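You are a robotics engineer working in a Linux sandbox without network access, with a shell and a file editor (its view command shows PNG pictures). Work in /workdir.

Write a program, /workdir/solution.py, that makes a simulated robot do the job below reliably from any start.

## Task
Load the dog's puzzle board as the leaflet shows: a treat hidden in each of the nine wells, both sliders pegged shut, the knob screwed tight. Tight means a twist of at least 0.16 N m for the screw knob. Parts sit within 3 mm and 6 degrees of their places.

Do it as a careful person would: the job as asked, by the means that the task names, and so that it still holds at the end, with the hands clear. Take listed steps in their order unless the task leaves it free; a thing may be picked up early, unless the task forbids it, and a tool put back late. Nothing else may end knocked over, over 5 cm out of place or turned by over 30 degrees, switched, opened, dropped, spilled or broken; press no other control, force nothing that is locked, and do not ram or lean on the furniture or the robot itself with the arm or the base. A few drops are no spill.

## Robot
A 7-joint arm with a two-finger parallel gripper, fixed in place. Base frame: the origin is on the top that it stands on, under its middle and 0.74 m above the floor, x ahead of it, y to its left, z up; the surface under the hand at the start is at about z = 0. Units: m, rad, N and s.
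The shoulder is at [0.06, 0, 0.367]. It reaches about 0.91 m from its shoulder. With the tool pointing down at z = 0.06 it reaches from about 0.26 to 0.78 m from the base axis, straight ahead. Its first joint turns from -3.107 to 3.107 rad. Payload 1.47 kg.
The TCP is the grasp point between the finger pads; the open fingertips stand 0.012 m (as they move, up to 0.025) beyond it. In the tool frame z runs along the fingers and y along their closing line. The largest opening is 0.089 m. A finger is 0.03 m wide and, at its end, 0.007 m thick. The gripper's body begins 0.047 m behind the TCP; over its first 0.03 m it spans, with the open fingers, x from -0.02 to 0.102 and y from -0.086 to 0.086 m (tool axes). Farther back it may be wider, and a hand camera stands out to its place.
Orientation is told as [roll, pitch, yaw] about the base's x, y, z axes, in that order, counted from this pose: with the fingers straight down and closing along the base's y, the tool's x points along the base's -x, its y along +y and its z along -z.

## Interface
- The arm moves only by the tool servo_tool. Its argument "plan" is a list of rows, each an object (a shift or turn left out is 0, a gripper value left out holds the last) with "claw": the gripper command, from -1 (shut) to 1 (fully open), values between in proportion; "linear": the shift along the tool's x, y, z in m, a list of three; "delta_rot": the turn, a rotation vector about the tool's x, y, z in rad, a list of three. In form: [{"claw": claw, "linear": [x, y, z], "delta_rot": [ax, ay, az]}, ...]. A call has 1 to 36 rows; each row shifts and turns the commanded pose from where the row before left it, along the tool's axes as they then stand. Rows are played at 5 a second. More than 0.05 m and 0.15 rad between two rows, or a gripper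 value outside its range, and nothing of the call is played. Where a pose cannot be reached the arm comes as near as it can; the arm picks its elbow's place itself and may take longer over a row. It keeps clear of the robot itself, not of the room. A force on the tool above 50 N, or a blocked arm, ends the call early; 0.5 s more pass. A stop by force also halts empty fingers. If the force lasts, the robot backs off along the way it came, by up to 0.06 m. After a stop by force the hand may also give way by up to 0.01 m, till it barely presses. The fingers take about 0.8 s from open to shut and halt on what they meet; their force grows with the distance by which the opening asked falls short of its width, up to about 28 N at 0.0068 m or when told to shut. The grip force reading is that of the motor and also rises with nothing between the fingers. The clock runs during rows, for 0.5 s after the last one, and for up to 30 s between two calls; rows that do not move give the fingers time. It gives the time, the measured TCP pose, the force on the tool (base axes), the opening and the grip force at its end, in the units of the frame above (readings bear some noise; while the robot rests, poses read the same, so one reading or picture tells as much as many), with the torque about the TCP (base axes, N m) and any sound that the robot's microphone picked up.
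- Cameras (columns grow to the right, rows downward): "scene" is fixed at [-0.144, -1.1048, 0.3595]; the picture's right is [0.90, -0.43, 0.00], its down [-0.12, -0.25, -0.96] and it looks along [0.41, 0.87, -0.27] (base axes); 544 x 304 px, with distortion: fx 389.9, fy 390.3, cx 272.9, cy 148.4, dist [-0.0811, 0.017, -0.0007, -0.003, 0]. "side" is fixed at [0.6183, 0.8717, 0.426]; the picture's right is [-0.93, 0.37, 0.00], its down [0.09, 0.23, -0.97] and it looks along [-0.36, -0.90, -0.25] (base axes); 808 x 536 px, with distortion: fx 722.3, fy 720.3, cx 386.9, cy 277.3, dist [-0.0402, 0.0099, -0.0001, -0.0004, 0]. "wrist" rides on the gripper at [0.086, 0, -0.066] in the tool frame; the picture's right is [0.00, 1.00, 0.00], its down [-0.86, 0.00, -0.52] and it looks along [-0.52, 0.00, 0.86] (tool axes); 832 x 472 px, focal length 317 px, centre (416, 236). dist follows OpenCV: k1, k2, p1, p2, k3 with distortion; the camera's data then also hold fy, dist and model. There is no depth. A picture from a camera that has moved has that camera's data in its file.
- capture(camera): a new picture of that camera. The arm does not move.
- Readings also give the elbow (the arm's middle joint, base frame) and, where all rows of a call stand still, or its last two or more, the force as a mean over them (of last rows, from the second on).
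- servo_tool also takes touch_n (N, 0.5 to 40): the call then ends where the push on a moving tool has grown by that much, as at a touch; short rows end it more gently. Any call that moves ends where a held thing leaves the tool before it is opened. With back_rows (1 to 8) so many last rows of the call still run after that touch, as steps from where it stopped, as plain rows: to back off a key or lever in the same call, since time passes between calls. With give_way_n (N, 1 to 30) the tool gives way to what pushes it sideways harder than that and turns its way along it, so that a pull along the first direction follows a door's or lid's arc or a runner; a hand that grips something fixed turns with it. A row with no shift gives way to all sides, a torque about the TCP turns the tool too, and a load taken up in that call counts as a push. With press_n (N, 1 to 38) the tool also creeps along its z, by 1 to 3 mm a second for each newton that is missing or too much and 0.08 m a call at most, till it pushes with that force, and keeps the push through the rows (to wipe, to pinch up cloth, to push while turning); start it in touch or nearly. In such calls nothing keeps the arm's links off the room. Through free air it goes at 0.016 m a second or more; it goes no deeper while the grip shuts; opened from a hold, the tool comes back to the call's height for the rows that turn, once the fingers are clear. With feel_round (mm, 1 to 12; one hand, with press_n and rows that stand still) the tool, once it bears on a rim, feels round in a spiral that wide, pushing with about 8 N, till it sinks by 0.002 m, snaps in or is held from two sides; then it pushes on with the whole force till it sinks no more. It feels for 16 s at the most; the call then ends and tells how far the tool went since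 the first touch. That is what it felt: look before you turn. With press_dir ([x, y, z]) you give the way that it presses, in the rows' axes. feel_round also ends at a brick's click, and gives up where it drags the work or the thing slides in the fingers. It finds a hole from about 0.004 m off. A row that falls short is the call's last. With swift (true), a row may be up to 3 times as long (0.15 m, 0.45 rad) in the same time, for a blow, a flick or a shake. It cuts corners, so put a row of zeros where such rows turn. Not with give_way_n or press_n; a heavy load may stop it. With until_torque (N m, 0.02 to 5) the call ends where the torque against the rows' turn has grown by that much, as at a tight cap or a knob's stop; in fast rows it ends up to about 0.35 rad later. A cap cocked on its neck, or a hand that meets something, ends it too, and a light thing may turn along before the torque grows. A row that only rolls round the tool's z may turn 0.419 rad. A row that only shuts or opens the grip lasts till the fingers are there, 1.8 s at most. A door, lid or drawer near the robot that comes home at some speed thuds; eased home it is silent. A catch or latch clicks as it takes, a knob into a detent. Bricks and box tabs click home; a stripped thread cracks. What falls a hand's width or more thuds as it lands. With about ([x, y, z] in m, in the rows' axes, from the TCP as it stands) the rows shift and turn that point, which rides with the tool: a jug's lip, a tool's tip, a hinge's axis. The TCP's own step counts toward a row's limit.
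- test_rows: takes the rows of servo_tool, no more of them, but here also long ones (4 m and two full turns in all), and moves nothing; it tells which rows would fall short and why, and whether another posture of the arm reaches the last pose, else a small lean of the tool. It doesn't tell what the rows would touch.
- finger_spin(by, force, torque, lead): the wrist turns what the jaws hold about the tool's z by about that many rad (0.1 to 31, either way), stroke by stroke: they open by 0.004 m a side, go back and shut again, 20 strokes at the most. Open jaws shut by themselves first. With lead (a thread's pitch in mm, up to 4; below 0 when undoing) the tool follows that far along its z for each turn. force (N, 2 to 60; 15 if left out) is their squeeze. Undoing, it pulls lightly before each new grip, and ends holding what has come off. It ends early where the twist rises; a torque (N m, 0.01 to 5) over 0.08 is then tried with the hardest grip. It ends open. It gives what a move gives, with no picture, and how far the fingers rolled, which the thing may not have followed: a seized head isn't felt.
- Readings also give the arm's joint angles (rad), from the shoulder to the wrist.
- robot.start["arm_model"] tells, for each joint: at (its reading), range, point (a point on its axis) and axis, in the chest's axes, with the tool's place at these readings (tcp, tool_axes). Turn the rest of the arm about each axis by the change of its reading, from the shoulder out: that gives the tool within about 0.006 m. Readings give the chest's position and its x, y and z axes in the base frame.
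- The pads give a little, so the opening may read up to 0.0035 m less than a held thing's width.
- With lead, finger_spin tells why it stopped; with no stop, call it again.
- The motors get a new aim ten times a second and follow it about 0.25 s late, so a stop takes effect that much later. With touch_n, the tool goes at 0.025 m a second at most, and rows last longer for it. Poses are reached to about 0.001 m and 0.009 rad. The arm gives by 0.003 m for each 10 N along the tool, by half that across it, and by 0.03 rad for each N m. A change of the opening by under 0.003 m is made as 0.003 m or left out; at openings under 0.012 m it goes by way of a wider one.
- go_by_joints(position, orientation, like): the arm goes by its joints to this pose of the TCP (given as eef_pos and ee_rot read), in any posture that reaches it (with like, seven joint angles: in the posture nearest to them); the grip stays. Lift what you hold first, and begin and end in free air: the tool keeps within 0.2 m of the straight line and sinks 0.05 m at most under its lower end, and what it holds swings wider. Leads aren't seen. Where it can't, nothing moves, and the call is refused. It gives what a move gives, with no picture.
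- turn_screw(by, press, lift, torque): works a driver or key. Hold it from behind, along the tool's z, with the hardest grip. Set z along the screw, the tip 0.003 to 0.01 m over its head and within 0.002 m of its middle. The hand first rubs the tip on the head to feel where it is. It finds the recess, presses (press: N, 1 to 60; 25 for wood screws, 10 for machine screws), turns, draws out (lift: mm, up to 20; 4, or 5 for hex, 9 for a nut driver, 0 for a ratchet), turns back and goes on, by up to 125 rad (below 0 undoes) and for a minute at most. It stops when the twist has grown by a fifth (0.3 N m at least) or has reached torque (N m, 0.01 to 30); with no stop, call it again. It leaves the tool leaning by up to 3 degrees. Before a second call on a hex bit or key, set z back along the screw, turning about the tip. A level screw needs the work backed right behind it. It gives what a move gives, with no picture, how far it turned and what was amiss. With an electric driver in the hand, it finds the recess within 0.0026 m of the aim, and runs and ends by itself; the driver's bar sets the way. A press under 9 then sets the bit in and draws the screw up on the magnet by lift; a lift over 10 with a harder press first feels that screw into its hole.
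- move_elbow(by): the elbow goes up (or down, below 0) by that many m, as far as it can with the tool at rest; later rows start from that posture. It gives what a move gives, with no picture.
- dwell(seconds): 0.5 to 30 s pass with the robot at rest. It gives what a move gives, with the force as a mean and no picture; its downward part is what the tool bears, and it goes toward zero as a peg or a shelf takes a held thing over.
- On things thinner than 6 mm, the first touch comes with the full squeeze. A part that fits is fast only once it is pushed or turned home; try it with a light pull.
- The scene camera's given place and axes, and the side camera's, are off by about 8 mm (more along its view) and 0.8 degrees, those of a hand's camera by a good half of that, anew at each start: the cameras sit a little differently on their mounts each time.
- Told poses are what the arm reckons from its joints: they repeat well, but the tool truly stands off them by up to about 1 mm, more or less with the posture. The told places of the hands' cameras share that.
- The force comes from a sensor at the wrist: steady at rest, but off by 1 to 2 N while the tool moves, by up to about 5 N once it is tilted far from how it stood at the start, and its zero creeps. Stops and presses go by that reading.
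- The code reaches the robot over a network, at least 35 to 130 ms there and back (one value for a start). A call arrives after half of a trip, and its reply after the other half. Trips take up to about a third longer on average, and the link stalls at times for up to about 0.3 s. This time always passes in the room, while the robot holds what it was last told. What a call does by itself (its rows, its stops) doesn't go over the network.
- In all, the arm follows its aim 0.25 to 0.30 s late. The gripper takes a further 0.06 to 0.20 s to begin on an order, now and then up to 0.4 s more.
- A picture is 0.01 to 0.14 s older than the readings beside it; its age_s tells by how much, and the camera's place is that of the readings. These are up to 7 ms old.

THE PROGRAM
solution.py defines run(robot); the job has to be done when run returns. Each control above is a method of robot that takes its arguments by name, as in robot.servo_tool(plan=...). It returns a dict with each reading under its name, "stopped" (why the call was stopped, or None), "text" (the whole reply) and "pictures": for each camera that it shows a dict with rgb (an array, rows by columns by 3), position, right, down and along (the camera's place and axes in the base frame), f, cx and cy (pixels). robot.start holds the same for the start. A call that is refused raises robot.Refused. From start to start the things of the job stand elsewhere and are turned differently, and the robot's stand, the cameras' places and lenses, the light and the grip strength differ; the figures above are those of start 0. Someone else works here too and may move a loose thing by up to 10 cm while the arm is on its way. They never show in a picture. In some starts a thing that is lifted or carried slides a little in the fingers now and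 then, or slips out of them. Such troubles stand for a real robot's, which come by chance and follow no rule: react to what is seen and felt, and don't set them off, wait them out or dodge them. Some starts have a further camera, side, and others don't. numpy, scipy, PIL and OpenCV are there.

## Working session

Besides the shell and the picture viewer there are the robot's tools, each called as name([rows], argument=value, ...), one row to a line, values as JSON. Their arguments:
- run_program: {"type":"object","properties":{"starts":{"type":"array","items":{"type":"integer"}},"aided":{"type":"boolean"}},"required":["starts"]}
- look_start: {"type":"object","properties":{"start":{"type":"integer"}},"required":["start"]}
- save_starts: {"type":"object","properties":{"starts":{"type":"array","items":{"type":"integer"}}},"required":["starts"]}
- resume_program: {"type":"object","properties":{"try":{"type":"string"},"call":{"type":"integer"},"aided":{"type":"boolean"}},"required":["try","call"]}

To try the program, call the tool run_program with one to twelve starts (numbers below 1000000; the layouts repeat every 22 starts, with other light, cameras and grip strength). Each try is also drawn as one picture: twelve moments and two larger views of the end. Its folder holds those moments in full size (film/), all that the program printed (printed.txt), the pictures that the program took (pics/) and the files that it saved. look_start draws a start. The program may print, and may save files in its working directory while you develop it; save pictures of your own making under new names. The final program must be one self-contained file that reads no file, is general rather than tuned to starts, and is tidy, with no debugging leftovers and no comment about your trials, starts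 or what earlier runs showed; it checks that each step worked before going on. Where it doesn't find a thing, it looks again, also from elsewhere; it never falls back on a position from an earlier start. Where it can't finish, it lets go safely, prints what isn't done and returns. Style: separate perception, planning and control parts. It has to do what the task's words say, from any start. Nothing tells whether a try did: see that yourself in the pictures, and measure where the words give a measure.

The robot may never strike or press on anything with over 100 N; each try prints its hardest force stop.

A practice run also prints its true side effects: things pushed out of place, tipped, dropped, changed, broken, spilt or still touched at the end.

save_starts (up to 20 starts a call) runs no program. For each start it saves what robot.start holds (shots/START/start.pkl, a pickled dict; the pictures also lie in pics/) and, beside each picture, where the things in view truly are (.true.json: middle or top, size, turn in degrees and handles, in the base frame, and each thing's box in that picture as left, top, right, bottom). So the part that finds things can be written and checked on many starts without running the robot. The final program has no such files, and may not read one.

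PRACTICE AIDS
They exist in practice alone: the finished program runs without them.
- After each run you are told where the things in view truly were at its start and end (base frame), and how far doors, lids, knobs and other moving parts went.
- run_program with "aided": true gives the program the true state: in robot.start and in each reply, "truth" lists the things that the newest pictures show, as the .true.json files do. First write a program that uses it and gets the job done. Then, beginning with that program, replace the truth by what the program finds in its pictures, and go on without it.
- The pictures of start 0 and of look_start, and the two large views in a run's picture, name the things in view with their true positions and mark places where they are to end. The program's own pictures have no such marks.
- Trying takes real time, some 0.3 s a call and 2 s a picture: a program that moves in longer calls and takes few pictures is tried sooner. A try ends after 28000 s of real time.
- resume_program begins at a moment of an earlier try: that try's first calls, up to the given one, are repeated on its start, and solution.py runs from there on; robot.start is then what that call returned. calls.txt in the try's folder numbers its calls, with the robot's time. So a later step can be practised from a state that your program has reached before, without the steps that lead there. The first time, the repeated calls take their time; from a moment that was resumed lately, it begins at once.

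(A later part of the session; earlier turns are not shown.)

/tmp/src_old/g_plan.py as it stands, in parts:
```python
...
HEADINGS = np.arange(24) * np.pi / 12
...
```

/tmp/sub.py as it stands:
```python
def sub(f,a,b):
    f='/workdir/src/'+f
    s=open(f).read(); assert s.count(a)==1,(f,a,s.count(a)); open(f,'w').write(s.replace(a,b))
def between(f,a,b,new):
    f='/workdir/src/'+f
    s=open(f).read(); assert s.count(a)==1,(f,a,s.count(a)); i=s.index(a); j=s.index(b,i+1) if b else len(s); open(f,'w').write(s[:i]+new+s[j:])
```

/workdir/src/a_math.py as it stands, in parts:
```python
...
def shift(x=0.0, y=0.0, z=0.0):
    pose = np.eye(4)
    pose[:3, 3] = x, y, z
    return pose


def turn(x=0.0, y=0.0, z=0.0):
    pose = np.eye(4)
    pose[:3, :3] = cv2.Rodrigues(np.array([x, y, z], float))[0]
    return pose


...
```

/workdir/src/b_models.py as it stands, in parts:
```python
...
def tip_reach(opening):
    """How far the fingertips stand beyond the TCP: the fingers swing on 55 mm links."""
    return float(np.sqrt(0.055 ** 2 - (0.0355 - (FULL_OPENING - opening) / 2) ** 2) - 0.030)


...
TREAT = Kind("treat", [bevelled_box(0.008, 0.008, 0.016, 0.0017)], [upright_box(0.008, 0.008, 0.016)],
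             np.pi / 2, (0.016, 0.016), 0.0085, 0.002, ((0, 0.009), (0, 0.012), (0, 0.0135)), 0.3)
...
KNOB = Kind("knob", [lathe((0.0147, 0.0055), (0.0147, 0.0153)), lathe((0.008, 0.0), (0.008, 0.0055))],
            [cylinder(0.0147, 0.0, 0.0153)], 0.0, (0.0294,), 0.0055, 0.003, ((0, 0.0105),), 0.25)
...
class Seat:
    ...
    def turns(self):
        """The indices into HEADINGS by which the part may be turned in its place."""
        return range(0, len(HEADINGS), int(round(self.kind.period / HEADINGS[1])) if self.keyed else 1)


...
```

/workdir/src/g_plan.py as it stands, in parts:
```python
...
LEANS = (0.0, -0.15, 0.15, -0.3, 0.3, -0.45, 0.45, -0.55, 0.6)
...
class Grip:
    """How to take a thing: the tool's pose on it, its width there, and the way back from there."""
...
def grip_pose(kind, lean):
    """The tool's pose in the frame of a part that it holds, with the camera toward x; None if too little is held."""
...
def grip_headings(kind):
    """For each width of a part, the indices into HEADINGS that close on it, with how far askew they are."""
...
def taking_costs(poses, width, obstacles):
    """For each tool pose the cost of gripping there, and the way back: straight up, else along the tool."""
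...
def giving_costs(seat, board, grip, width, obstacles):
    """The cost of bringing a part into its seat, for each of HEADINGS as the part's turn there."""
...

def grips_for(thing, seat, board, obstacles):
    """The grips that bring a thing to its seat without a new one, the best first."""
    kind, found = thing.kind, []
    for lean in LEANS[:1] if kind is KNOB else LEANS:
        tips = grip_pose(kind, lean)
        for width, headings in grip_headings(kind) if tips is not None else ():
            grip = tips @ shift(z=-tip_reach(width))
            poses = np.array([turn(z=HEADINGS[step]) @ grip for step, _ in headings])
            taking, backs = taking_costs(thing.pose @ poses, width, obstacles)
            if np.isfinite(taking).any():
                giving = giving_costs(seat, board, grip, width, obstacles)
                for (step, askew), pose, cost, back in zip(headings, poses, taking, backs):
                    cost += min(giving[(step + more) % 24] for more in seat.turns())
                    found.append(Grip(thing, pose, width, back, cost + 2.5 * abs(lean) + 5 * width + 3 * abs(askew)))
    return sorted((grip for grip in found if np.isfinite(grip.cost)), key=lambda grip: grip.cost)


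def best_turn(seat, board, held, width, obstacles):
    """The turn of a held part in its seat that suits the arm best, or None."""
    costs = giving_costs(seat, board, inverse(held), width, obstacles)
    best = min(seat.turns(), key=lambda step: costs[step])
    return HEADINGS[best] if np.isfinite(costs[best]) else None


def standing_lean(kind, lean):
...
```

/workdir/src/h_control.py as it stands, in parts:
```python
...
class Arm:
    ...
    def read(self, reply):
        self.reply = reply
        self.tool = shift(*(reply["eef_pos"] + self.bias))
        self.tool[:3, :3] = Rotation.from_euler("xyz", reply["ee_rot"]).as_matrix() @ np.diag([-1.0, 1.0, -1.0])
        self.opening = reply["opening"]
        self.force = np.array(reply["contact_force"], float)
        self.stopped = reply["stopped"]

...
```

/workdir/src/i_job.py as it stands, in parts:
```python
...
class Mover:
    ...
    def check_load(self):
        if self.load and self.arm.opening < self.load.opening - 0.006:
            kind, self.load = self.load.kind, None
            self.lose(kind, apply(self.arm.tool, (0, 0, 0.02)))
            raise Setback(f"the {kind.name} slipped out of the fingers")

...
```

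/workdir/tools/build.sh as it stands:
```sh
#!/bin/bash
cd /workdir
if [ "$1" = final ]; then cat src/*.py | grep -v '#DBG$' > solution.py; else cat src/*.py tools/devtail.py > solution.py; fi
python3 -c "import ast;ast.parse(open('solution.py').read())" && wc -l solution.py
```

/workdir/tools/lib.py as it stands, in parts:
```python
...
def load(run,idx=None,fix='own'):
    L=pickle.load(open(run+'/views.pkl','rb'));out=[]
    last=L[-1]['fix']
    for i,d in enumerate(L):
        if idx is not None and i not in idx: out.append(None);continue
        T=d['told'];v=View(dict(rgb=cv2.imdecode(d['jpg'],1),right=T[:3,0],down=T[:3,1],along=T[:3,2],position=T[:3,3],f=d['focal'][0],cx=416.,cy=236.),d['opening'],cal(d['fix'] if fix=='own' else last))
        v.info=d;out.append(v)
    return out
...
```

```bash
cd /workdir && cat > /tmp/e5.py <<'E'
exec(open('/tmp/sub.py').read())
between('g_plan.py','def grips_for(','def best_turn','''def grips_for(thing, seat, board, obstacles):
    """The grips that bring a thing to its seat without a new one, the best first.

    The knob is taken along its axis. A treat drops farther from a leaning hand, so that leans little if the seat allows.
    """
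    kind, found, within_reach = thing.kind, [], False
    for lean in LEANS[:1] if kind is KNOB else LEANS:
        if kind is TREAT and abs(lean) > 0.3 and within_reach:
            break
        tips = grip_pose(kind, lean)
        for width, headings in grip_headings(kind) if tips is not None else ():
            grip = tips @ shift(z=-tip_reach(width))
            poses = np.array([turn(z=HEADINGS[step]) @ grip for step, _ in headings])
            taking, backs = taking_costs(thing.pose @ poses, width, obstacles)
            if np.isfinite(taking).any() or kind is TREAT and not within_reach:
                giving = giving_costs(seat, board, grip, width, obstacles)
                within_reach |= giving.min() < 6
                for (step, askew), pose, cost, back in zip(headings, poses, taking, backs):
                    cost += min(giving[(step + more) % 24] for more in seat.turns())
                    found.append(Grip(thing, pose, width, back, cost + 2.5 * abs(lean) + 5 * width + 3 * abs(askew)))
    return sorted((grip for grip in found if np.isfinite(grip.cost)), key=lambda grip: grip.cost)


''')
sub('i_job.py','''        if self.load and self.arm.opening < self.load.opening - 0.006:''','''        if self.load and (self.arm.opening < self.load.opening - 0.006 or "left the tool" in (self.arm.stopped or "")):''')
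E
python3 /tmp/e5.py; tools/build.sh; python3 /tmp/p.py | head -6
```

```text
2326 solution.py
treat under a cup [ 1.16 -0.52 -0.  ] [0.016 0.    0.03 ] 0.3 243
start21[3, 2, 1, 2, 2, 1, 9] bare 206 2 2 2 2 2 2 3 3 T5a 2 2 1 1 4 2 3 2 0 0 0  4.7
knob [-1.24  0.26 -0.  ] [-0.001  0.005  0.03 ] 0.2 441
start3[3, 2, 1, 2, 2, 1, 8] bare 209 3 3 2 2 2 2 3 5 -treat[] 2 2 1 1 3 T3 2 3 0 0 2  4.4
bar [ 2.83  0.79 -0.  ] [-0.055  0.     0.029] 0.2 308
knob [-0.28  0.26 -0.  ] [-0.005  0.001  0.03 ] 0.2 288
```

run_program(starts=[110,111,113,115,117,118,119,122,124,126,127,128], aided=true)

```text
start 110: the program ran to its end; ended at 1096 s after 755 calls; force stops 0; side effects: none; picture: runs/020_start110/film.png
truly, at the start (base frame, m): puzzle board middle [0.227, -0.236, 0.031], turned -94.0 degrees; liver treat middle [0.189, 0.092, 0.012], turned -107.0 degrees; liver treat middle [0.171, 0.049, 0.012], turned -113.0 degrees; liver treat middle [0.25, 0.116, 0.012], turned -119.0 degrees; liver treat middle [0.232, 0.074, 0.012], turned -102.0 degrees; liver treat middle [0.214, 0.031, 0.012], turned -108.0 degrees; liver treat middle [0.292, 0.098, 0.012], turned -114.0 degrees; liver treat middle [0.274, 0.056, 0.012], turned -120.0 degrees; liver treat middle [0.256, 0.013, 0.012], turned -103.0 degrees; cover cup middle [0.297, -0.473, 0.024], turned 29.0 degrees; cover cup middle [0.399, -0.541, 0.024], turned -9.0 degrees; cover cup middle [0.421, -0.634, 0.024], turned 10.0 degrees; bone block middle [0.413, -0.417, 0.013], turned -87.0 degrees; bone block middle [0.288, -0.566, 0.013], turned -112.0 degrees; slider lid middle [0.144, -0.451, 0.016], turned -69.0 degrees; locking peg middle [0.1, -0.546, 0.025], turned 21.0 degrees
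truly, at the end (base frame, m): puzzle board middle [0.226, -0.236, 0.031], turned -94.0 degrees; liver treat middle [0.292, -0.24, 0.029], turned -140.0 degrees; liver treat middle [0.287, -0.304, 0.029], turned -140.0 degrees; liver treat middle [0.219, -0.271, 0.026], turned 115.0 degrees; liver treat middle [0.224, -0.199, 0.026], turned -140.0 degrees; liver treat middle [0.297, -0.178, 0.029], turned -123.0 degrees; liver treat middle [0.154, -0.275, 0.018], turned -153.0 degrees; liver treat middle [0.162, -0.186, 0.018], turned -157.0 degrees; liver treat middle [0.266, -0.113, 0.016], turned -125.0 degrees; cover cup middle [0.297, -0.177, 0.05], turned 55.0 degrees; cover cup middle [0.293, -0.241, 0.05], turned 5.0 degrees; cover cup middle [0.287, -0.305, 0.05], turned 81.0 degrees; bone block middle [0.162, -0.185, 0.042], turned -94.0 degrees; bone block middle [0.155, -0.275, 0.042], turned -95.0 degrees; slider lid middle [0.246, -0.364, 0.043], turned -4.0 degrees; locking peg middle [0.213, -0.361, 0.036], turned -23.0 degrees
[45 p10] Setback: the treat lies otherwise than it seemed.
[96 p17] Setback: the treat lies otherwise than it seemed.
[143 p24] Setback: the treat lies otherwise than it seemed.
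[170 p28] Setback: the treat lies otherwise than it seemed.
[193 p32] Setback: the treat lies otherwise than it seemed.
[259 p39] Setback: the slider slipped out of the fingers.
[303 p49] Setback: the slider isn't in its place.
[381 p65] Setback: the peg slipped out of the fingers.
[755 p104] Not done: slider.
real 1270 cpu 45

start 111: the program ran to its end; ended at 418 s after 355 calls; force stops 0; side effects: none; picture: runs/020_start111/film.png
truly, at the start (base frame, m): puzzle board middle [0.31, 0.066, 0.031], turned -89.0 degrees; liver treat middle [0.203, 0.395, 0.012], turned -112.0 degrees; liver treat middle [0.194, 0.35, 0.012], turned -95.0 degrees; liver treat middle [0.184, 0.305, 0.012], turned -101.0 degrees; liver treat middle [0.248, 0.386, 0.012], turned -107.0 degrees; liver treat middle [0.239, 0.341, 0.012], turned -90.0 degrees; liver treat middle [0.23, 0.296, 0.012], turned -96.0 degrees; liver treat middle [0.293, 0.377, 0.012], turned -102.0 degrees; liver treat middle [0.284, 0.332, 0.012], turned -108.0 degrees; liver treat middle [0.275, 0.287, 0.012], turned -91.0 degrees; cover cup middle [0.392, -0.166, 0.024], turned -6.0 degrees; cover cup middle [0.345, -0.259, 0.024], turned -8.0 degrees; cover cup middle [0.452, -0.348, 0.024], turned -23.0 degrees; bone block middle [0.287, -0.17, 0.013], turned -101.0 degrees; bone block middle [0.277, -0.265, 0.013], turned -75.0 degrees; slider lid middle [0.178, -0.141, 0.016], turned -89.0 degrees
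truly, at the end (base frame, m): puzzle board middle [0.31, 0.066, 0.031], turned -89.0 degrees; liver treat middle [0.342, -0.058, 0.016], turned 166.0 degrees; liver treat middle [0.242, 0.11, 0.018], turned -149.0 degrees; liver treat middle [0.307, 0.031, 0.026], turned -178.0 degrees; liver treat middle [0.306, 0.102, 0.026], turned -163.0 degrees; liver treat middle [0.376, 0.068, 0.029], turned -149.0 degrees; liver treat middle [0.376, 0.132, 0.029], turned -149.0 degrees; liver treat middle [0.244, 0.02, 0.018], turned -179.0 degrees; liver treat middle [0.338, 0.193, 0.016], turned -150.0 degrees; liver treat middle [0.377, 0.004, 0.029], turned 152.0 degrees; cover cup middle [0.392, -0.166, 0.024], turned -6.0 degrees; cover cup middle [0.345, -0.259, 0.024], turned -8.0 degrees; cover cup middle [0.452, -0.348, 0.024], turned -23.0 degrees; bone block middle [0.287, -0.17, 0.013], turned -101.0 degrees; bone block middle [0.277, -0.265, 0.013], turned -75.0 degrees; slider lid middle [0.344, -0.06, 0.043], turned -89.0 degrees
[304 p47] Setback: the bar wasn't seen where it had been.
[310 p49] Setback: the bar wasn't seen where it had been.
[313 p49] Setback: no way to a bar.
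[316 p49] Setback: no way to a bar.
[319 p49] Setback: no way to a bar.
[322 p49] Setback: no way to a bar.
[325 p49] Setback: no way to a bar.
[328 p49] Setback: no way to a bar.
[355 p49] Not done: bar, knob, block, block, cup, cup, cup, tightening the knob, the last look.
real 378 cpu 28

start 113: the program ran to its end; ended at 1005 s after 631 calls; force stops 0; side effects: none; picture: runs/020_start113/film.png
truly, at the start (base frame, m): puzzle board middle [0.224, -0.244, 0.031], turned -84.0 degrees; liver treat middle [0.215, 0.119, 0.012], turned -129.0 degrees; liver treat middle [0.194, 0.078, 0.012], turned -112.0 degrees; liver treat middle [0.172, 0.038, 0.012], turned -118.0 degrees; liver treat middle [0.256, 0.097, 0.012], turned -124.0 degrees; liver treat middle [0.234, 0.057, 0.012], turned -107.0 degrees; liver treat middle [0.213, 0.016, 0.012], turned -113.0 degrees; liver treat middle [0.296, 0.076, 0.012], turned -119.0 degrees; liver treat middle [0.275, 0.035, 0.012], turned -125.0 degrees; liver treat middle [0.253, -0.006, 0.012], turned -108.0 degrees; cover cup middle [0.343, -0.458, 0.024], turned 7.0 degrees; cover cup middle [0.357, -0.565, 0.024], turned 2.0 degrees; cover cup middle [0.436, -0.659, 0.024], turned -1.0 degrees; bone block middle [0.272, -0.48, 0.013], turned -95.0 degrees; bone block middle [0.297, -0.565, 0.013], turned -89.0 degrees; slider lid middle [0.214, -0.484, 0.016], turned -92.0 degrees
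truly, at the end (base frame, m): puzzle board middle [0.223, -0.243, 0.031], turned -84.0 degrees; liver treat middle [0.265, -0.365, 0.016], turned 126.0 degrees; liver treat middle [0.288, -0.236, 0.029], turned 140.0 degrees; liver treat middle [0.294, -0.299, 0.029], turned -144.0 degrees; liver treat middle [0.222, -0.28, 0.026], turned 127.0 degrees; liver treat middle [0.215, -0.206, 0.026], turned -143.0 degrees; liver treat middle [0.282, -0.172, 0.029], turned -129.0 degrees; liver treat middle [0.151, -0.204, 0.018], turned 111.0 degrees; liver treat middle [0.158, -0.293, 0.018], turned -159.0 degrees; liver treat middle [0.241, -0.116, 0.016], turned -177.0 degrees; cover cup middle [0.282, -0.173, 0.05], turned 27.0 degrees; cover cup middle [0.288, -0.236, 0.05], turned 11.0 degrees; cover cup middle [0.295, -0.301, 0.05], turned 87.0 degrees; bone block middle [0.151, -0.204, 0.042], turned -84.0 degrees; bone block middle [0.16, -0.294, 0.042], turned -85.0 degrees; slider lid middle [0.265, -0.365, 0.043], turned 6.0 degrees
[52 p10] Setback: the treat lies otherwise than it seemed.
[83 p15] Setback: the treat lies otherwise than it seemed.
[107 p19] Setback: the treat lies otherwise than it seemed.
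[110 p20] Setback: the treat lies otherwise than it seemed.
[135 p24] Setback: the treat lies otherwise than it seemed.
[138 p25] Setback: the treat lies otherwise than it seemed.
[162 p29] Setback: the treat lies otherwise than it seemed.
[631 p79] Done: the board is loaded.
real 1142 cpu 39

start 115: the program ran to its end; ended at 951 s after 632 calls; force stops 0; side effects: none; picture: runs/020_start115/film.png
truly, at the start (base frame, m): puzzle board middle [0.266, 0.065, 0.031], turned -94.0 degrees; liver treat middle [0.172, 0.413, 0.012], turned -112.0 degrees; liver treat middle [0.164, 0.368, 0.012], turned -95.0 degrees; liver treat middle [0.155, 0.322, 0.012], turned -101.0 degrees; liver treat middle [0.217, 0.404, 0.012], turned -107.0 degrees; liver treat middle [0.209, 0.359, 0.012], turned -90.0 degrees; liver treat middle [0.2, 0.314, 0.012], turned -96.0 degrees; liver treat middle [0.263, 0.395, 0.012], turned -102.0 degrees; liver treat middle [0.254, 0.35, 0.012], turned -108.0 degrees; liver treat middle [0.245, 0.305, 0.012], turned -91.0 degrees; cover cup middle [0.364, -0.167, 0.024], turned 6.0 degrees; cover cup middle [0.354, -0.235, 0.024], turned 6.0 degrees; cover cup middle [0.378, -0.311, 0.024], turned 32.0 degrees; bone block middle [0.297, -0.151, 0.013], turned -84.0 degrees; bone block middle [0.292, -0.278, 0.013], turned -100.0 degrees; slider lid middle [0.13, -0.204, 0.016], turned -119.0 degrees
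truly, at the end (base frame, m): puzzle board middle [0.265, 0.065, 0.031], turned -94.0 degrees; liver treat middle [0.199, 0.114, 0.018], turned -140.0 degrees; liver treat middle [0.194, 0.024, 0.018], turned -168.0 degrees; liver treat middle [0.304, 0.187, 0.016], turned -95.0 degrees; liver treat middle [0.258, 0.029, 0.026], turned -168.0 degrees; liver treat middle [0.331, 0.059, 0.029], turned -170.0 degrees; liver treat middle [0.335, 0.123, 0.029], turned -154.0 degrees; liver treat middle [0.263, 0.1, 0.026], turned -155.0 degrees; liver treat middle [0.286, -0.065, 0.016], turned 161.0 degrees; liver treat middle [0.326, -0.004, 0.029], turned 176.0 degrees; cover cup middle [0.326, -0.004, 0.05], turned 61.0 degrees; cover cup middle [0.33, 0.059, 0.05], turned 49.0 degrees; cover cup middle [0.335, 0.124, 0.05], turned 100.0 degrees; bone block middle [0.2, 0.114, 0.042], turned 86.0 degrees; bone block middle [0.194, 0.025, 0.042], turned -94.0 degrees; slider lid middle [0.286, -0.064, 0.043], turned -94.0 degrees
[212 p35] Setback: the slider wasn't seen where it had been.
[319 p49] Setback: the bar wasn't seen where it had been.
[632 p74] Done: the board is loaded.
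real 1134 cpu 33

start 117: the program ran to its end; ended at 906 s after 749 calls; force stops 0; side effects: none; picture: runs/020_start117/film.png
truly, at the start (base frame, m): puzzle board middle [0.349, -0.311, 0.031], turned -4.0 degrees; liver treat middle [0.007, -0.45, 0.012], turned -25.0 degrees; liver treat middle [0.051, -0.46, 0.012], turned -8.0 degrees; liver treat middle [0.096, -0.471, 0.012], turned -14.0 degrees; liver treat middle [0.017, -0.405, 0.012], turned -20.0 degrees; liver treat middle [0.062, -0.416, 0.012], turned -3.0 degrees; liver treat middle [0.107, -0.427, 0.012], turned -9.0 degrees; liver treat middle [0.028, -0.36, 0.012], turned -15.0 degrees; liver treat middle [0.073, -0.371, 0.012], turned -21.0 degrees; liver treat middle [0.118, -0.382, 0.012], turned -4.0 degrees; cover cup middle [0.575, -0.1, 0.024], turned 83.0 degrees; cover cup middle [0.644, -0.063, 0.024], turned 104.0 degrees; cover cup middle [0.724, -0.117, 0.024], turned 121.0 degrees; bone block middle [0.605, -0.269, 0.013], turned 0.0 degrees; bone block middle [0.69, -0.282, 0.013], turned -7.0 degrees; slider lid middle [0.577, -0.449, 0.016], turned -6.0 degrees
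truly, at the end (base frame, m): puzzle board middle [0.349, -0.311, 0.031], turned -4.0 degrees; liver treat middle [0.388, -0.382, 0.018], turned 41.0 degrees; liver treat middle [0.3, -0.375, 0.018], turned 26.0 degrees; liver treat middle [0.313, -0.31, 0.026], turned 41.0 degrees; liver treat middle [0.478, -0.289, 0.016], turned 56.0 degrees; liver treat middle [0.225, -0.269, 0.016], turned 26.0 degrees; liver treat middle [0.385, -0.316, 0.026], turned 41.0 degrees; liver treat middle [0.352, -0.243, 0.031], turned 54.0 degrees; liver treat middle [0.417, -0.248, 0.029], turned 56.0 degrees; liver treat middle [0.289, -0.239, 0.029], turned 42.0 degrees; cover cup middle [0.575, -0.1, 0.024], turned 83.0 degrees; cover cup middle [0.644, -0.063, 0.024], turned 104.0 degrees; cover cup middle [0.724, -0.117, 0.024], turned 121.0 degrees; bone block middle [0.605, -0.269, 0.013], turned 0.0 degrees; bone block middle [0.69, -0.282, 0.013], turned -7.0 degrees; slider lid middle [0.477, -0.288, 0.043], turned -94.0 degrees
[66 p13] Setback: the treat lies otherwise than it seemed.
[175 p32] Setback: the treat lies otherwise than it seemed.
[352 p64] Setback: the bar wasn't seen where it had been.
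[447 p88] Setback: no bar is in sight.
[550 p112] Setback: no bar is in sight.
[650 p136] Setback: no bar is in sight.
[749 p160] Setback: no bar is in sight.
[749 p160] Not done: bar, knob, block, block, cup, cup, cup, tightening the knob, the last look.
real 786 cpu 84

start 118: the program ran to its end; ended at 280 s after 264 calls; force stops 0; side effects: none; picture: runs/020_start118/film.png
truly, at the start (base frame, m): puzzle board middle [0.238, -0.169, 0.031], turned -89.0 degrees; liver treat middle [0.169, 0.223, 0.012], turned -107.0 degrees; liver treat middle [0.164, 0.177, 0.012], turned -90.0 degrees; liver treat middle [0.159, 0.131, 0.012], turned -96.0 degrees; liver treat middle [0.215, 0.218, 0.012], turned -102.0 degrees; liver treat middle [0.21, 0.172, 0.012], turned -85.0 degrees; liver treat middle [0.205, 0.126, 0.012], turned -91.0 degrees; liver treat middle [0.26, 0.213, 0.012], turned -97.0 degrees; liver treat middle [0.255, 0.167, 0.012], turned -103.0 degrees; liver treat middle [0.251, 0.122, 0.012], turned -86.0 degrees; cover cup middle [0.431, -0.38, 0.024], turned 2.0 degrees; cover cup middle [0.433, -0.448, 0.024], turned -34.0 degrees; cover cup middle [0.397, -0.55, 0.024], turned 17.0 degrees; bone block middle [0.276, -0.409, 0.013], turned -103.0 degrees; bone block middle [0.27, -0.513, 0.013], turned -98.0 degrees; slider lid middle [0.093, -0.377, 0.016], turned -57.0 degrees
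truly, at the end (base frame, m): puzzle board middle [0.238, -0.169, 0.031], turned -89.0 degrees; liver treat middle [0.304, -0.104, 0.029], turned 151.0 degrees; liver treat middle [0.305, -0.168, 0.029], turned -116.0 degrees; liver treat middle [0.159, 0.131, 0.012], turned -96.0 degrees; liver treat middle [0.27, -0.295, 0.016], turned 92.0 degrees; liver treat middle [0.171, -0.215, 0.018], turned -148.0 degrees; liver treat middle [0.234, -0.205, 0.026], turned -134.0 degrees; liver treat middle [0.266, -0.041, 0.016], turned 165.0 degrees; liver treat middle [0.17, -0.125, 0.018], turned 136.0 degrees; liver treat middle [0.234, -0.134, 0.026], turned -120.0 degrees; cover cup middle [0.431, -0.38, 0.024], turned 2.0 degrees; cover cup middle [0.433, -0.448, 0.024], turned -34.0 degrees; cover cup middle [0.397, -0.55, 0.024], turned 17.0 degrees; bone block middle [0.276, -0.409, 0.013], turned -103.0 degrees; bone block middle [0.27, -0.513, 0.013], turned -98.0 degrees; slider lid middle [0.093, -0.377, 0.016], turned -57.0 degrees
[54 p10] Setback: the treat lies otherwise than it seemed.
[128 p20] Setback: the treat lies otherwise than it seemed.
[206 p30] Setback: the treat lies otherwise than it seemed.
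[232 p33] Setback: it found no way there; nothing moved.
[233 p33] Setback: it found no way there; nothing moved.
[234 p33] Setback: it found no way there; nothing moved.
[235 p33] Setback: it found no way there; nothing moved.
[236 p33] Setback: it found no way there; nothing moved.
[264 p33] Not done: treat under a cup, slider, slider, peg, peg, bar, knob, block, block, cup, cup, cup, tight
real 257 cpu 18

start 119: the program ran to its end; ended at 848 s after 542 calls; force stops 0; side effects: none; picture: runs/020_start119/film.png
truly, at the start (base frame, m): puzzle board middle [0.465, 0.128, 0.031], turned -135.0 degrees; liver treat middle [0.691, 0.408, 0.012], turned -171.0 degrees; liver treat middle [0.648, 0.392, 0.012], turned -154.0 degrees; liver treat middle [0.605, 0.376, 0.012], turned -160.0 degrees; liver treat middle [0.707, 0.365, 0.012], turned -166.0 degrees; liver treat middle [0.664, 0.349, 0.012], turned -149.0 degrees; liver treat middle [0.621, 0.333, 0.012], turned -155.0 degrees; liver treat middle [0.723, 0.321, 0.012], turned -161.0 degrees; liver treat middle [0.68, 0.305, 0.012], turned -167.0 degrees; liver treat middle [0.637, 0.289, 0.012], turned -150.0 degrees; cover cup middle [0.403, -0.113, 0.024], turned -46.0 degrees; cover cup middle [0.343, -0.155, 0.024], turned -33.0 degrees; cover cup middle [0.37, -0.275, 0.024], turned -23.0 degrees; bone block middle [0.338, -0.06, 0.013], turned -147.0 degrees; bone block middle [0.275, -0.115, 0.013], turned -152.0 degrees; slider lid middle [0.288, 0.019, 0.016], turned -141.0 degrees
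truly, at the end (base frame, m): puzzle board middle [0.465, 0.128, 0.031], turned -135.0 degrees; liver treat middle [0.467, 0.037, 0.029], turned 105.0 degrees; liver treat middle [0.386, 0.145, 0.018], turned 121.0 degrees; liver treat middle [0.487, 0.157, 0.026], turned -165.0 degrees; liver treat middle [0.512, 0.082, 0.029], turned -104.0 degrees; liver treat middle [0.447, 0.209, 0.018], turned 149.0 degrees; liver treat middle [0.396, 0.019, 0.016], turned -128.0 degrees; liver treat middle [0.557, 0.128, 0.029], turned 135.0 degrees; liver treat middle [0.436, 0.105, 0.026], turned -165.0 degrees; liver treat middle [0.576, 0.194, 0.016], turned -134.0 degrees; cover cup middle [0.511, 0.081, 0.05], turned -31.0 degrees; cover cup middle [0.467, 0.036, 0.05], turned -26.0 degrees; cover cup middle [0.556, 0.127, 0.05], turned 37.0 degrees; bone block middle [0.449, 0.208, 0.042], turned -135.0 degrees; bone block middle [0.385, 0.144, 0.042], turned -135.0 degrees; slider lid middle [0.576, 0.197, 0.043], turned 136.0 degrees
[542 p71] Done: the board is loaded.
real 1016 cpu 28

start 122: the program ran to its end; ended at 870 s after 569 calls; force stops 0; side effects: none; picture: runs/020_start122/film.png
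truly, at the start (base frame, m): puzzle board middle [0.252, -0.25, 0.031], turned -103.0 degrees; liver treat middle [0.183, 0.093, 0.012], turned -89.0 degrees; liver treat middle [0.193, 0.048, 0.012], turned -72.0 degrees; liver treat middle [0.203, 0.003, 0.012], turned -78.0 degrees; liver treat middle [0.228, 0.103, 0.012], turned -84.0 degrees; liver treat middle [0.238, 0.058, 0.012], turned -67.0 degrees; liver treat middle [0.248, 0.013, 0.012], turned -73.0 degrees; liver treat middle [0.273, 0.113, 0.012], turned -79.0 degrees; liver treat middle [0.283, 0.068, 0.012], turned -85.0 degrees; liver treat middle [0.293, 0.023, 0.012], turned -68.0 degrees; cover cup middle [0.39, -0.476, 0.024], turned 3.0 degrees; cover cup middle [0.376, -0.568, 0.024], turned 1.0 degrees; cover cup middle [0.402, -0.673, 0.024], turned -7.0 degrees; bone block middle [0.282, -0.48, 0.013], turned -86.0 degrees; bone block middle [0.286, -0.603, 0.013], turned -92.0 degrees; slider lid middle [0.193, -0.498, 0.016], turned -81.0 degrees
truly, at the end (base frame, m): puzzle board middle [0.252, -0.25, 0.031], turned -103.0 degrees; liver treat middle [0.302, -0.327, 0.029], turned -147.0 degrees; liver treat middle [0.331, -0.203, 0.029], turned -135.0 degrees; liver treat middle [0.316, -0.264, 0.029], turned -132.0 degrees; liver treat middle [0.176, -0.279, 0.018], turned -163.0 degrees; liver treat middle [0.309, -0.134, 0.016], turned -117.0 degrees; liver treat middle [0.239, -0.284, 0.026], turned -148.0 degrees; liver treat middle [0.252, -0.378, 0.016], turned 168.0 degrees; liver treat middle [0.257, -0.215, 0.026], turned -133.0 degrees; liver treat middle [0.196, -0.191, 0.018], turned -148.0 degrees; cover cup middle [0.331, -0.202, 0.05], turned 15.0 degrees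; cover cup middle [0.316, -0.265, 0.05], turned 32.0 degrees; cover cup middle [0.301, -0.328, 0.05], turned 66.0 degrees; bone block middle [0.175, -0.278, 0.042], turned -103.0 degrees; bone block middle [0.196, -0.191, 0.042], turned -103.0 degrees; slider lid middle [0.253, -0.38, 0.043], turned -13.0 degrees
[569 p69] Done: the board is loaded.
real 1017 cpu 28

start 124: the program ran to its end; ended at 627 s after 536 calls; force stops 0; side effects: none; picture: runs/020_start124/film.png
truly, at the start (base frame, m): puzzle board middle [0.381, -0.283, 0.031], turned -2.0 degrees; liver treat middle [0.068, -0.443, 0.012], turned 21.0 degrees; liver treat middle [0.106, -0.418, 0.012], turned 38.0 degrees; liver treat middle [0.145, -0.394, 0.012], turned 32.0 degrees; liver treat middle [0.043, -0.404, 0.012], turned 26.0 degrees; liver treat middle [0.082, -0.379, 0.012], turned 43.0 degrees; liver treat middle [0.121, -0.355, 0.012], turned 37.0 degrees; liver treat middle [0.019, -0.365, 0.012], turned 31.0 degrees; liver treat middle [0.057, -0.34, 0.012], turned 25.0 degrees; liver treat middle [0.096, -0.316, 0.012], turned 42.0 degrees; cover cup middle [0.555, -0.124, 0.024], turned 99.0 degrees; cover cup middle [0.634, -0.195, 0.024], turned 104.0 degrees; cover cup middle [0.735, -0.106, 0.024], turned 83.0 degrees; bone block middle [0.61, -0.263, 0.013], turned 11.0 degrees; bone block middle [0.711, -0.266, 0.013], turned 7.0 degrees; slider lid middle [0.594, -0.355, 0.016], turned 22.0 degrees
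truly, at the end (base frame, m): puzzle board middle [0.381, -0.283, 0.031], turned -2.0 degrees; liver treat middle [0.256, -0.249, 0.016], turned 87.0 degrees; liver treat middle [0.345, -0.287, 0.026], turned 44.0 degrees; liver treat middle [0.507, -0.258, 0.016], turned 87.0 degrees; liver treat middle [0.418, -0.289, 0.026], turned 59.0 degrees; liver treat middle [0.319, -0.216, 0.029], turned 41.0 degrees; liver treat middle [0.383, -0.216, 0.029], turned 58.0 degrees; liver treat middle [0.424, -0.353, 0.018], turned 44.0 degrees; liver treat middle [0.333, -0.35, 0.018], turned 43.0 degrees; liver treat middle [0.446, -0.22, 0.029], turned 57.0 degrees; cover cup middle [0.555, -0.124, 0.024], turned 99.0 degrees; cover cup middle [0.634, -0.195, 0.024], turned 104.0 degrees; cover cup middle [0.735, -0.106, 0.024], turned 83.0 degrees; bone block middle [0.61, -0.263, 0.013], turned 11.0 degrees; bone block middle [0.711, -0.266, 0.013], turned 7.0 degrees; slider lid middle [0.256, -0.249, 0.043], turned -2.0 degrees
[27 p7] Setback: the treat lies otherwise than it seemed.
[274 p48] Setback: the bar wasn't seen where it had been.
[536 p83] Not done: knob, block, block, cup, cup, cup, tightening the knob, the last look.
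real 575 cpu 33

start 126: the program ran to its end; ended at 1001 s after 614 calls; force stops 0; side effects: none; picture: runs/020_start126/film.png
truly, at the start (base frame, m): puzzle board middle [0.241, -0.252, 0.031], turned -78.0 degrees; liver treat middle [0.178, 0.119, 0.012], turned -99.0 degrees; liver treat middle [0.18, 0.073, 0.012], turned -82.0 degrees; liver treat middle [0.182, 0.027, 0.012], turned -88.0 degrees; liver treat middle [0.224, 0.121, 0.012], turned -94.0 degrees; liver treat middle [0.226, 0.075, 0.012], turned -77.0 degrees; liver treat middle [0.228, 0.029, 0.012], turned -83.0 degrees; liver treat middle [0.27, 0.123, 0.012], turned -89.0 degrees; liver treat middle [0.272, 0.077, 0.012], turned -95.0 degrees; liver treat middle [0.274, 0.031, 0.012], turned -78.0 degrees; cover cup middle [0.35, -0.486, 0.024], turned -23.0 degrees; cover cup middle [0.423, -0.587, 0.024], turned -17.0 degrees; cover cup middle [0.346, -0.65, 0.024], turned -4.0 degrees; bone block middle [0.278, -0.493, 0.013], turned -92.0 degrees; bone block middle [0.278, -0.605, 0.013], turned -88.0 degrees; slider lid middle [0.19, -0.491, 0.016], turned -84.0 degrees
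truly, at the end (base frame, m): puzzle board middle [0.241, -0.252, 0.031], turned -79.0 degrees; liver treat middle [0.318, -0.301, 0.029], turned -139.0 degrees; liver treat middle [0.292, -0.175, 0.029], turned -125.0 degrees; liver treat middle [0.306, -0.239, 0.029], turned -141.0 degrees; liver treat middle [0.183, -0.31, 0.018], turned -153.0 degrees; liver treat middle [0.244, -0.288, 0.026], turned -156.0 degrees; liver treat middle [0.246, -0.123, 0.016], turned -169.0 degrees; liver treat middle [0.164, -0.222, 0.018], turned -155.0 degrees; liver treat middle [0.229, -0.217, 0.026], turned -138.0 degrees; liver treat middle [0.295, -0.369, 0.016], turned -169.0 degrees; cover cup middle [0.292, -0.175, 0.05], turned -8.0 degrees; cover cup middle [0.306, -0.238, 0.05], turned -3.0 degrees; cover cup middle [0.319, -0.301, 0.05], turned -54.0 degrees; bone block middle [0.183, -0.309, 0.042], turned -78.0 degrees; bone block middle [0.165, -0.221, 0.042], turned -79.0 degrees; slider lid middle [0.246, -0.122, 0.043], turned 11.0 degrees
[614 p69] Done: the board is loaded.
real 1175 cpu 29

start 127: the program ran to its end; ended at 1064 s after 684 calls; force stops 0; side effects: none; picture: runs/020_start127/film.png
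truly, at the start (base frame, m): puzzle board middle [0.252, -0.075, 0.031], turned -84.0 degrees; liver treat middle [0.177, 0.316, 0.012], turned -119.0 degrees; liver treat middle [0.163, 0.273, 0.012], turned -102.0 degrees; liver treat middle [0.148, 0.229, 0.012], turned -108.0 degrees; liver treat middle [0.221, 0.302, 0.012], turned -114.0 degrees; liver treat middle [0.206, 0.258, 0.012], turned -97.0 degrees; liver treat middle [0.192, 0.215, 0.012], turned -103.0 degrees; liver treat middle [0.264, 0.287, 0.012], turned -109.0 degrees; liver treat middle [0.25, 0.244, 0.012], turned -115.0 degrees; liver treat middle [0.235, 0.2, 0.012], turned -98.0 degrees; cover cup middle [0.422, -0.271, 0.024], turned -10.0 degrees; cover cup middle [0.342, -0.309, 0.024], turned 10.0 degrees; cover cup middle [0.458, -0.393, 0.024], turned 15.0 degrees; bone block middle [0.267, -0.297, 0.013], turned -101.0 degrees; bone block middle [0.27, -0.394, 0.013], turned -98.0 degrees; slider lid middle [0.163, -0.293, 0.016], turned -86.0 degrees
truly, at the end (base frame, m): puzzle board middle [0.251, -0.075, 0.031], turned -84.0 degrees; liver treat middle [0.25, -0.111, 0.026], turned 156.0 degrees; liver treat middle [0.245, -0.039, 0.026], turned 171.0 degrees; liver treat middle [0.317, -0.068, 0.029], turned 168.0 degrees; liver treat middle [0.294, -0.197, 0.016], turned 96.0 degrees; liver treat middle [0.188, -0.127, 0.018], turned 140.0 degrees; liver treat middle [0.323, -0.132, 0.029], turned 156.0 degrees; liver treat middle [0.269, 0.054, 0.016], turned -163.0 degrees; liver treat middle [0.178, -0.037, 0.018], turned 156.0 degrees; liver treat middle [0.311, -0.004, 0.029], turned -174.0 degrees; cover cup middle [0.311, -0.004, 0.05], turned 29.0 degrees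; cover cup middle [0.317, -0.069, 0.05], turned 50.0 degrees; cover cup middle [0.323, -0.132, 0.05], turned 31.0 degrees; bone block middle [0.179, -0.037, 0.042], turned -85.0 degrees; bone block middle [0.188, -0.127, 0.042], turned 96.0 degrees; slider lid middle [0.268, 0.054, 0.043], turned 6.0 degrees
[319 p47] Setback: the bar wasn't seen where it had been.
[565 p58] Setback: the block slipped out of the fingers.
[684 p81] Done: the board is loaded.
real 1229 cpu 37

start 128: the program ran to its end; ended at 917 s after 604 calls; force stops 0; side effects: none; picture: runs/020_start128/film.png
truly, at the start (base frame, m): puzzle board middle [0.307, -0.168, 0.031], turned -78.0 degrees; liver treat middle [0.21, 0.231, 0.012], turned -114.0 degrees; liver treat middle [0.2, 0.186, 0.012], turned -97.0 degrees; liver treat middle [0.19, 0.141, 0.012], turned -103.0 degrees; liver treat middle [0.255, 0.221, 0.012], turned -109.0 degrees; liver treat middle [0.245, 0.176, 0.012], turned -92.0 degrees; liver treat middle [0.235, 0.131, 0.012], turned -98.0 degrees; liver treat middle [0.3, 0.211, 0.012], turned -104.0 degrees; liver treat middle [0.29, 0.166, 0.012], turned -110.0 degrees; liver treat middle [0.28, 0.121, 0.012], turned -93.0 degrees; cover cup middle [0.344, -0.398, 0.024], turned 3.0 degrees; cover cup middle [0.48, -0.441, 0.024], turned 2.0 degrees; cover cup middle [0.376, -0.469, 0.024], turned -35.0 degrees; bone block middle [0.268, -0.408, 0.013], turned -92.0 degrees; bone block middle [0.293, -0.491, 0.013], turned -80.0 degrees; slider lid middle [0.097, -0.276, 0.016], turned -59.0 degrees
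truly, at the end (base frame, m): puzzle board middle [0.307, -0.169, 0.031], turned -78.0 degrees; liver treat middle [0.31, -0.038, 0.016], turned -179.0 degrees; liver treat middle [0.385, -0.218, 0.029], turned -123.0 degrees; liver treat middle [0.372, -0.154, 0.029], turned -124.0 degrees; liver treat middle [0.364, -0.286, 0.016], turned 103.0 degrees; liver treat middle [0.359, -0.092, 0.029], turned 162.0 degrees; liver treat middle [0.25, -0.227, 0.018], turned -138.0 degrees; liver treat middle [0.295, -0.135, 0.026], turned 149.0 degrees; liver treat middle [0.311, -0.205, 0.026], turned 146.0 degrees; liver treat middle [0.23, -0.14, 0.018], turned -124.0 degrees; cover cup middle [0.385, -0.217, 0.05], turned 17.0 degrees; cover cup middle [0.358, -0.092, 0.05], turned 32.0 degrees; cover cup middle [0.371, -0.155, 0.05], turned -17.0 degrees; bone block middle [0.25, -0.227, 0.042], turned -77.0 degrees; bone block middle [0.232, -0.139, 0.042], turned -78.0 degrees; slider lid middle [0.364, -0.285, 0.043], turned 12.0 degrees
[31 p7] Setback: the treat lies otherwise than it seemed.
[127 p20] Setback: the treat lies otherwise than it seemed.
[174 p27] Setback: the treat lies otherwise than it seemed.
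[199 p31] Setback: the treat lies otherwise than it seemed.
[206 p32] Setback: the fingers met something at the treat.
[230 p36] Setback: the treat lies otherwise than it seemed.
[604 p76] Done: the board is loaded.
real 1084 cpu 34
```

```bash
cd /workdir && ls && wc -l src/*.py && ls runs | tail -20 && cat tools/build.sh tools/tr.sh && cat tools/devtail.py
```

```text
dev.py
pics
runs
shots
solution.py
src
start0
tools
   130 src/a_math.py
   201 src/b_models.py
   173 src/c_view.py
   211 src/d_board.py
   258 src/e_parts.py
   143 src/f_scene.py
   424 src/g_plan.py
    97 src/h_control.py
   613 src/i_job.py
  2250 total
017_start13
017_start15
017_start4
017_start6
018_start6
019_start11
019_start15
019_start6
020_start110
020_start111
020_start113
020_start115
020_start117
020_start118
020_start119
020_start122
020_start124
020_start126
020_start127
020_start128
#!/bin/bash
cd /workdir
if [ "$1" = final ]; then cat src/*.py | grep -v '#DBG$' > solution.py; else cat src/*.py tools/devtail.py > solution.py; fi
python3 -c "import ast;ast.parse(open('solution.py').read())" && wc -l solution.py
#!/bin/bash
# tr.sh run from to [width]
awk -v a=$2 -v b=$3 '{n=$1; if ($1=="###") n=substr($2,2); if (n+0>=a && n+0<=b) print}' /workdir/runs/$1/trace.txt | sed -e 's/ | grip_force: [0-9.]*//; s/eef_pos/p/; s/contact_force/F/; s/wrist_torque/T/; s/joint angles/J/; s/; the commanded.*//; s/servo_tool //; s/ | mean force: [^|]*|/ |/; s/clock: [0-9.]* | //; s/ | stops so far[^|]*//; s/ee_rot/r/; s/opening/o/; s/, /,/g; s/the force on the tool changed by as much as was asked/touch/' | cut -c1-${4:-330}


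# ---- development only ----
import pickle as _pickle, time as _time, traceback as _tb, os as _os, builtins as _b
np.set_printoptions(suppress=True, linewidth=200, precision=3)
_run = run
_LOG, _JOB, _STATES, _RESUME, _HOOK = [], [], {}, [], []
_look = Arm.look
def _logged_look(self):
    v = _look(self)
    c = self.calibration
    _LOG.append(dict(told=v.told, fix=c and (c.mount, c.gains), opening=self.opening, focal=v.focal, jpg=cv2.imencode('.png', v.rgb)[1], clock=self.reply['clock'], call=self.robot.n, truth=self.robot.truth,
                     board=getattr(_JOB[0].scene, 'board', None) if _JOB else None, state=_state()))
    return v
Arm.look = _logged_look
def _state():
    if not _JOB: return None
    j = _JOB[0]; s = j.scene; c = j.arm.calibration
    return dict(tight=j.tight, lost=j.lost and KINDS.index(j.lost) + 1, fix=c and (c.mount, c.gains), bias=j.arm.bias, board=s.board, leaflet=s.leaflet, wall=s.wall and s.wall.pose, table=s.table, filled=[SEATS.index(x) for x in s.filled],
                loose=[(KINDS.index(t.kind), t.pose, t.misses, t.stray, t.sightings) for t in s.loose], last={KINDS.index(k): p for k, p in s.last_seen.items()},
                load=j.load and (KINDS.index(j.load.kind), j.load.held, j.load.opening), over=[(v.rgb, v.told, v.focal, v.opening) for v in s.overviews])
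def _restore(j, d):
    s = j.scene; j.arm.calibration = Calibration(*d['fix']); j.arm.bias = d['bias']; j.arm.read(j.arm.reply)
    s.board, s.leaflet, s.table = d['board'], d['leaflet'], d['table']
    s.wall = None if d['wall'] is None else Prism(d['wall'], 3.0, 0.5, 0.0, 2.0)
    s.filled = [SEATS[i] for i in d['filled']]; s.loose = [Thing(KINDS[k], p, None, *m) for k, p, *m in d['loose']]
    s.last_seen = {KINDS[k]: p for k, p in d['last'].items()}
    j.tight = d.get('tight', len(d['filled']) > 15); j.lost = d['lost'] and KINDS[d['lost'] - 1]
    j.load = d['load'] and Load(KINDS[d['load'][0]], *d['load'][1:])
    s.overviews = [View(dict(rgb=r, right=T[:3, 0], down=T[:3, 1], along=T[:3, 2], position=T[:3, 3], f=f[0], cx=416., cy=236.), o, j.arm.calibration) for r, T, f, o in d['over']]
_init = Job.__init__
def _logged_init(self, robot):
    _init(self, robot); _JOB.append(self)
    if robot.start['clock'] > 0:
        here = np.array(robot.start['eef_pos'])
        for r in _RESUME:
            S = _pickle.load(open(f'/workdir/runs/{r}/states.pkl', 'rb'))
            hit = [d for d in S.values() if abs(d['clock'] - robot.start['clock']) < 0.3 and norm(d['eef'] - here) < 0.002]
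            if hit: _restore(self, hit[-1]); break
        else: raise RuntimeError('no state to resume')
Job.__init__ = _logged_init
class _Spy:
    def __init__(s, r):
        s.r = r; s.start = r.start; s.Refused = r.Refused; s.n = 0; s.f = open('trace.txt', 'w'); s.truth = None; s.last = r.start
    def __getattr__(s, name):
        def call(**k):
            if _JOB: _STATES[s.n] = dict(_state(), clock=s.last['clock'], eef=np.array(s.last['eef_pos']))
            for h in _HOOK: h(s, name, k)
            s.n += 1
            try: r = getattr(s.r, name)(**k)
            except s.r.Refused as e:
                s.f.write(f'{s.n} {name} REFUSED {e}\n'); s.f.flush(); raise
            s.truth = r.get('truth')
            if 'eef_pos' in r: s.last = r
            a = {x: (len(y) if x == 'plan' else y) for x, y in k.items() if x != 'press_dir'}
            if 'plan' in k and 'claw' in k['plan'][0]: a['claw'] = round(k['plan'][0]['claw'], 2)
            t = ' | '.join(l for l in r['text'].split('\n') if not l.startswith(('chest', 'elbow', 'joints allow')))
            s.f.write(f"{s.n} {name} {a} -> {'pic %d %s' % (len(_LOG), r.get('opening')) if name == 'capture' else t}\n"); s.f.flush()
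            return r
        return call
if _os.path.exists('/workdir/dev.py'): exec(open('/workdir/dev.py').read())
def run(robot):
    spy = _Spy(robot); t0 = _time.time(); c0 = _time.process_time(); shown = []
    lf = open('log.txt', 'w')
    def p(*a):
        line = f'[{spy.n} p{len(_LOG) - 1}] ' + ' '.join(map(str, a))
        lf.write(line + '\n'); lf.flush(); spy.f.write('### ' + line + '\n')
        if str(a[0]).startswith(('SETBACK', 'Setback', 'Not done', 'Done', 'Stopped')):
            shown.append(1)
            if len(shown) < 9 or 'one' in str(a[0])[:8]: _b.print(line[:110])
    globals()['print'] = p
    try: _run(spy)
    except Exception: _b.print(_tb.format_exc()[-900:])
    finally:
        _pickle.dump(_LOG, open('views.pkl', 'wb')); _pickle.dump(_STATES, open('states.pkl', 'wb'))
        _b.print('real', round(_time.time() - t0), 'cpu', round(_time.process_time() - c0))
```

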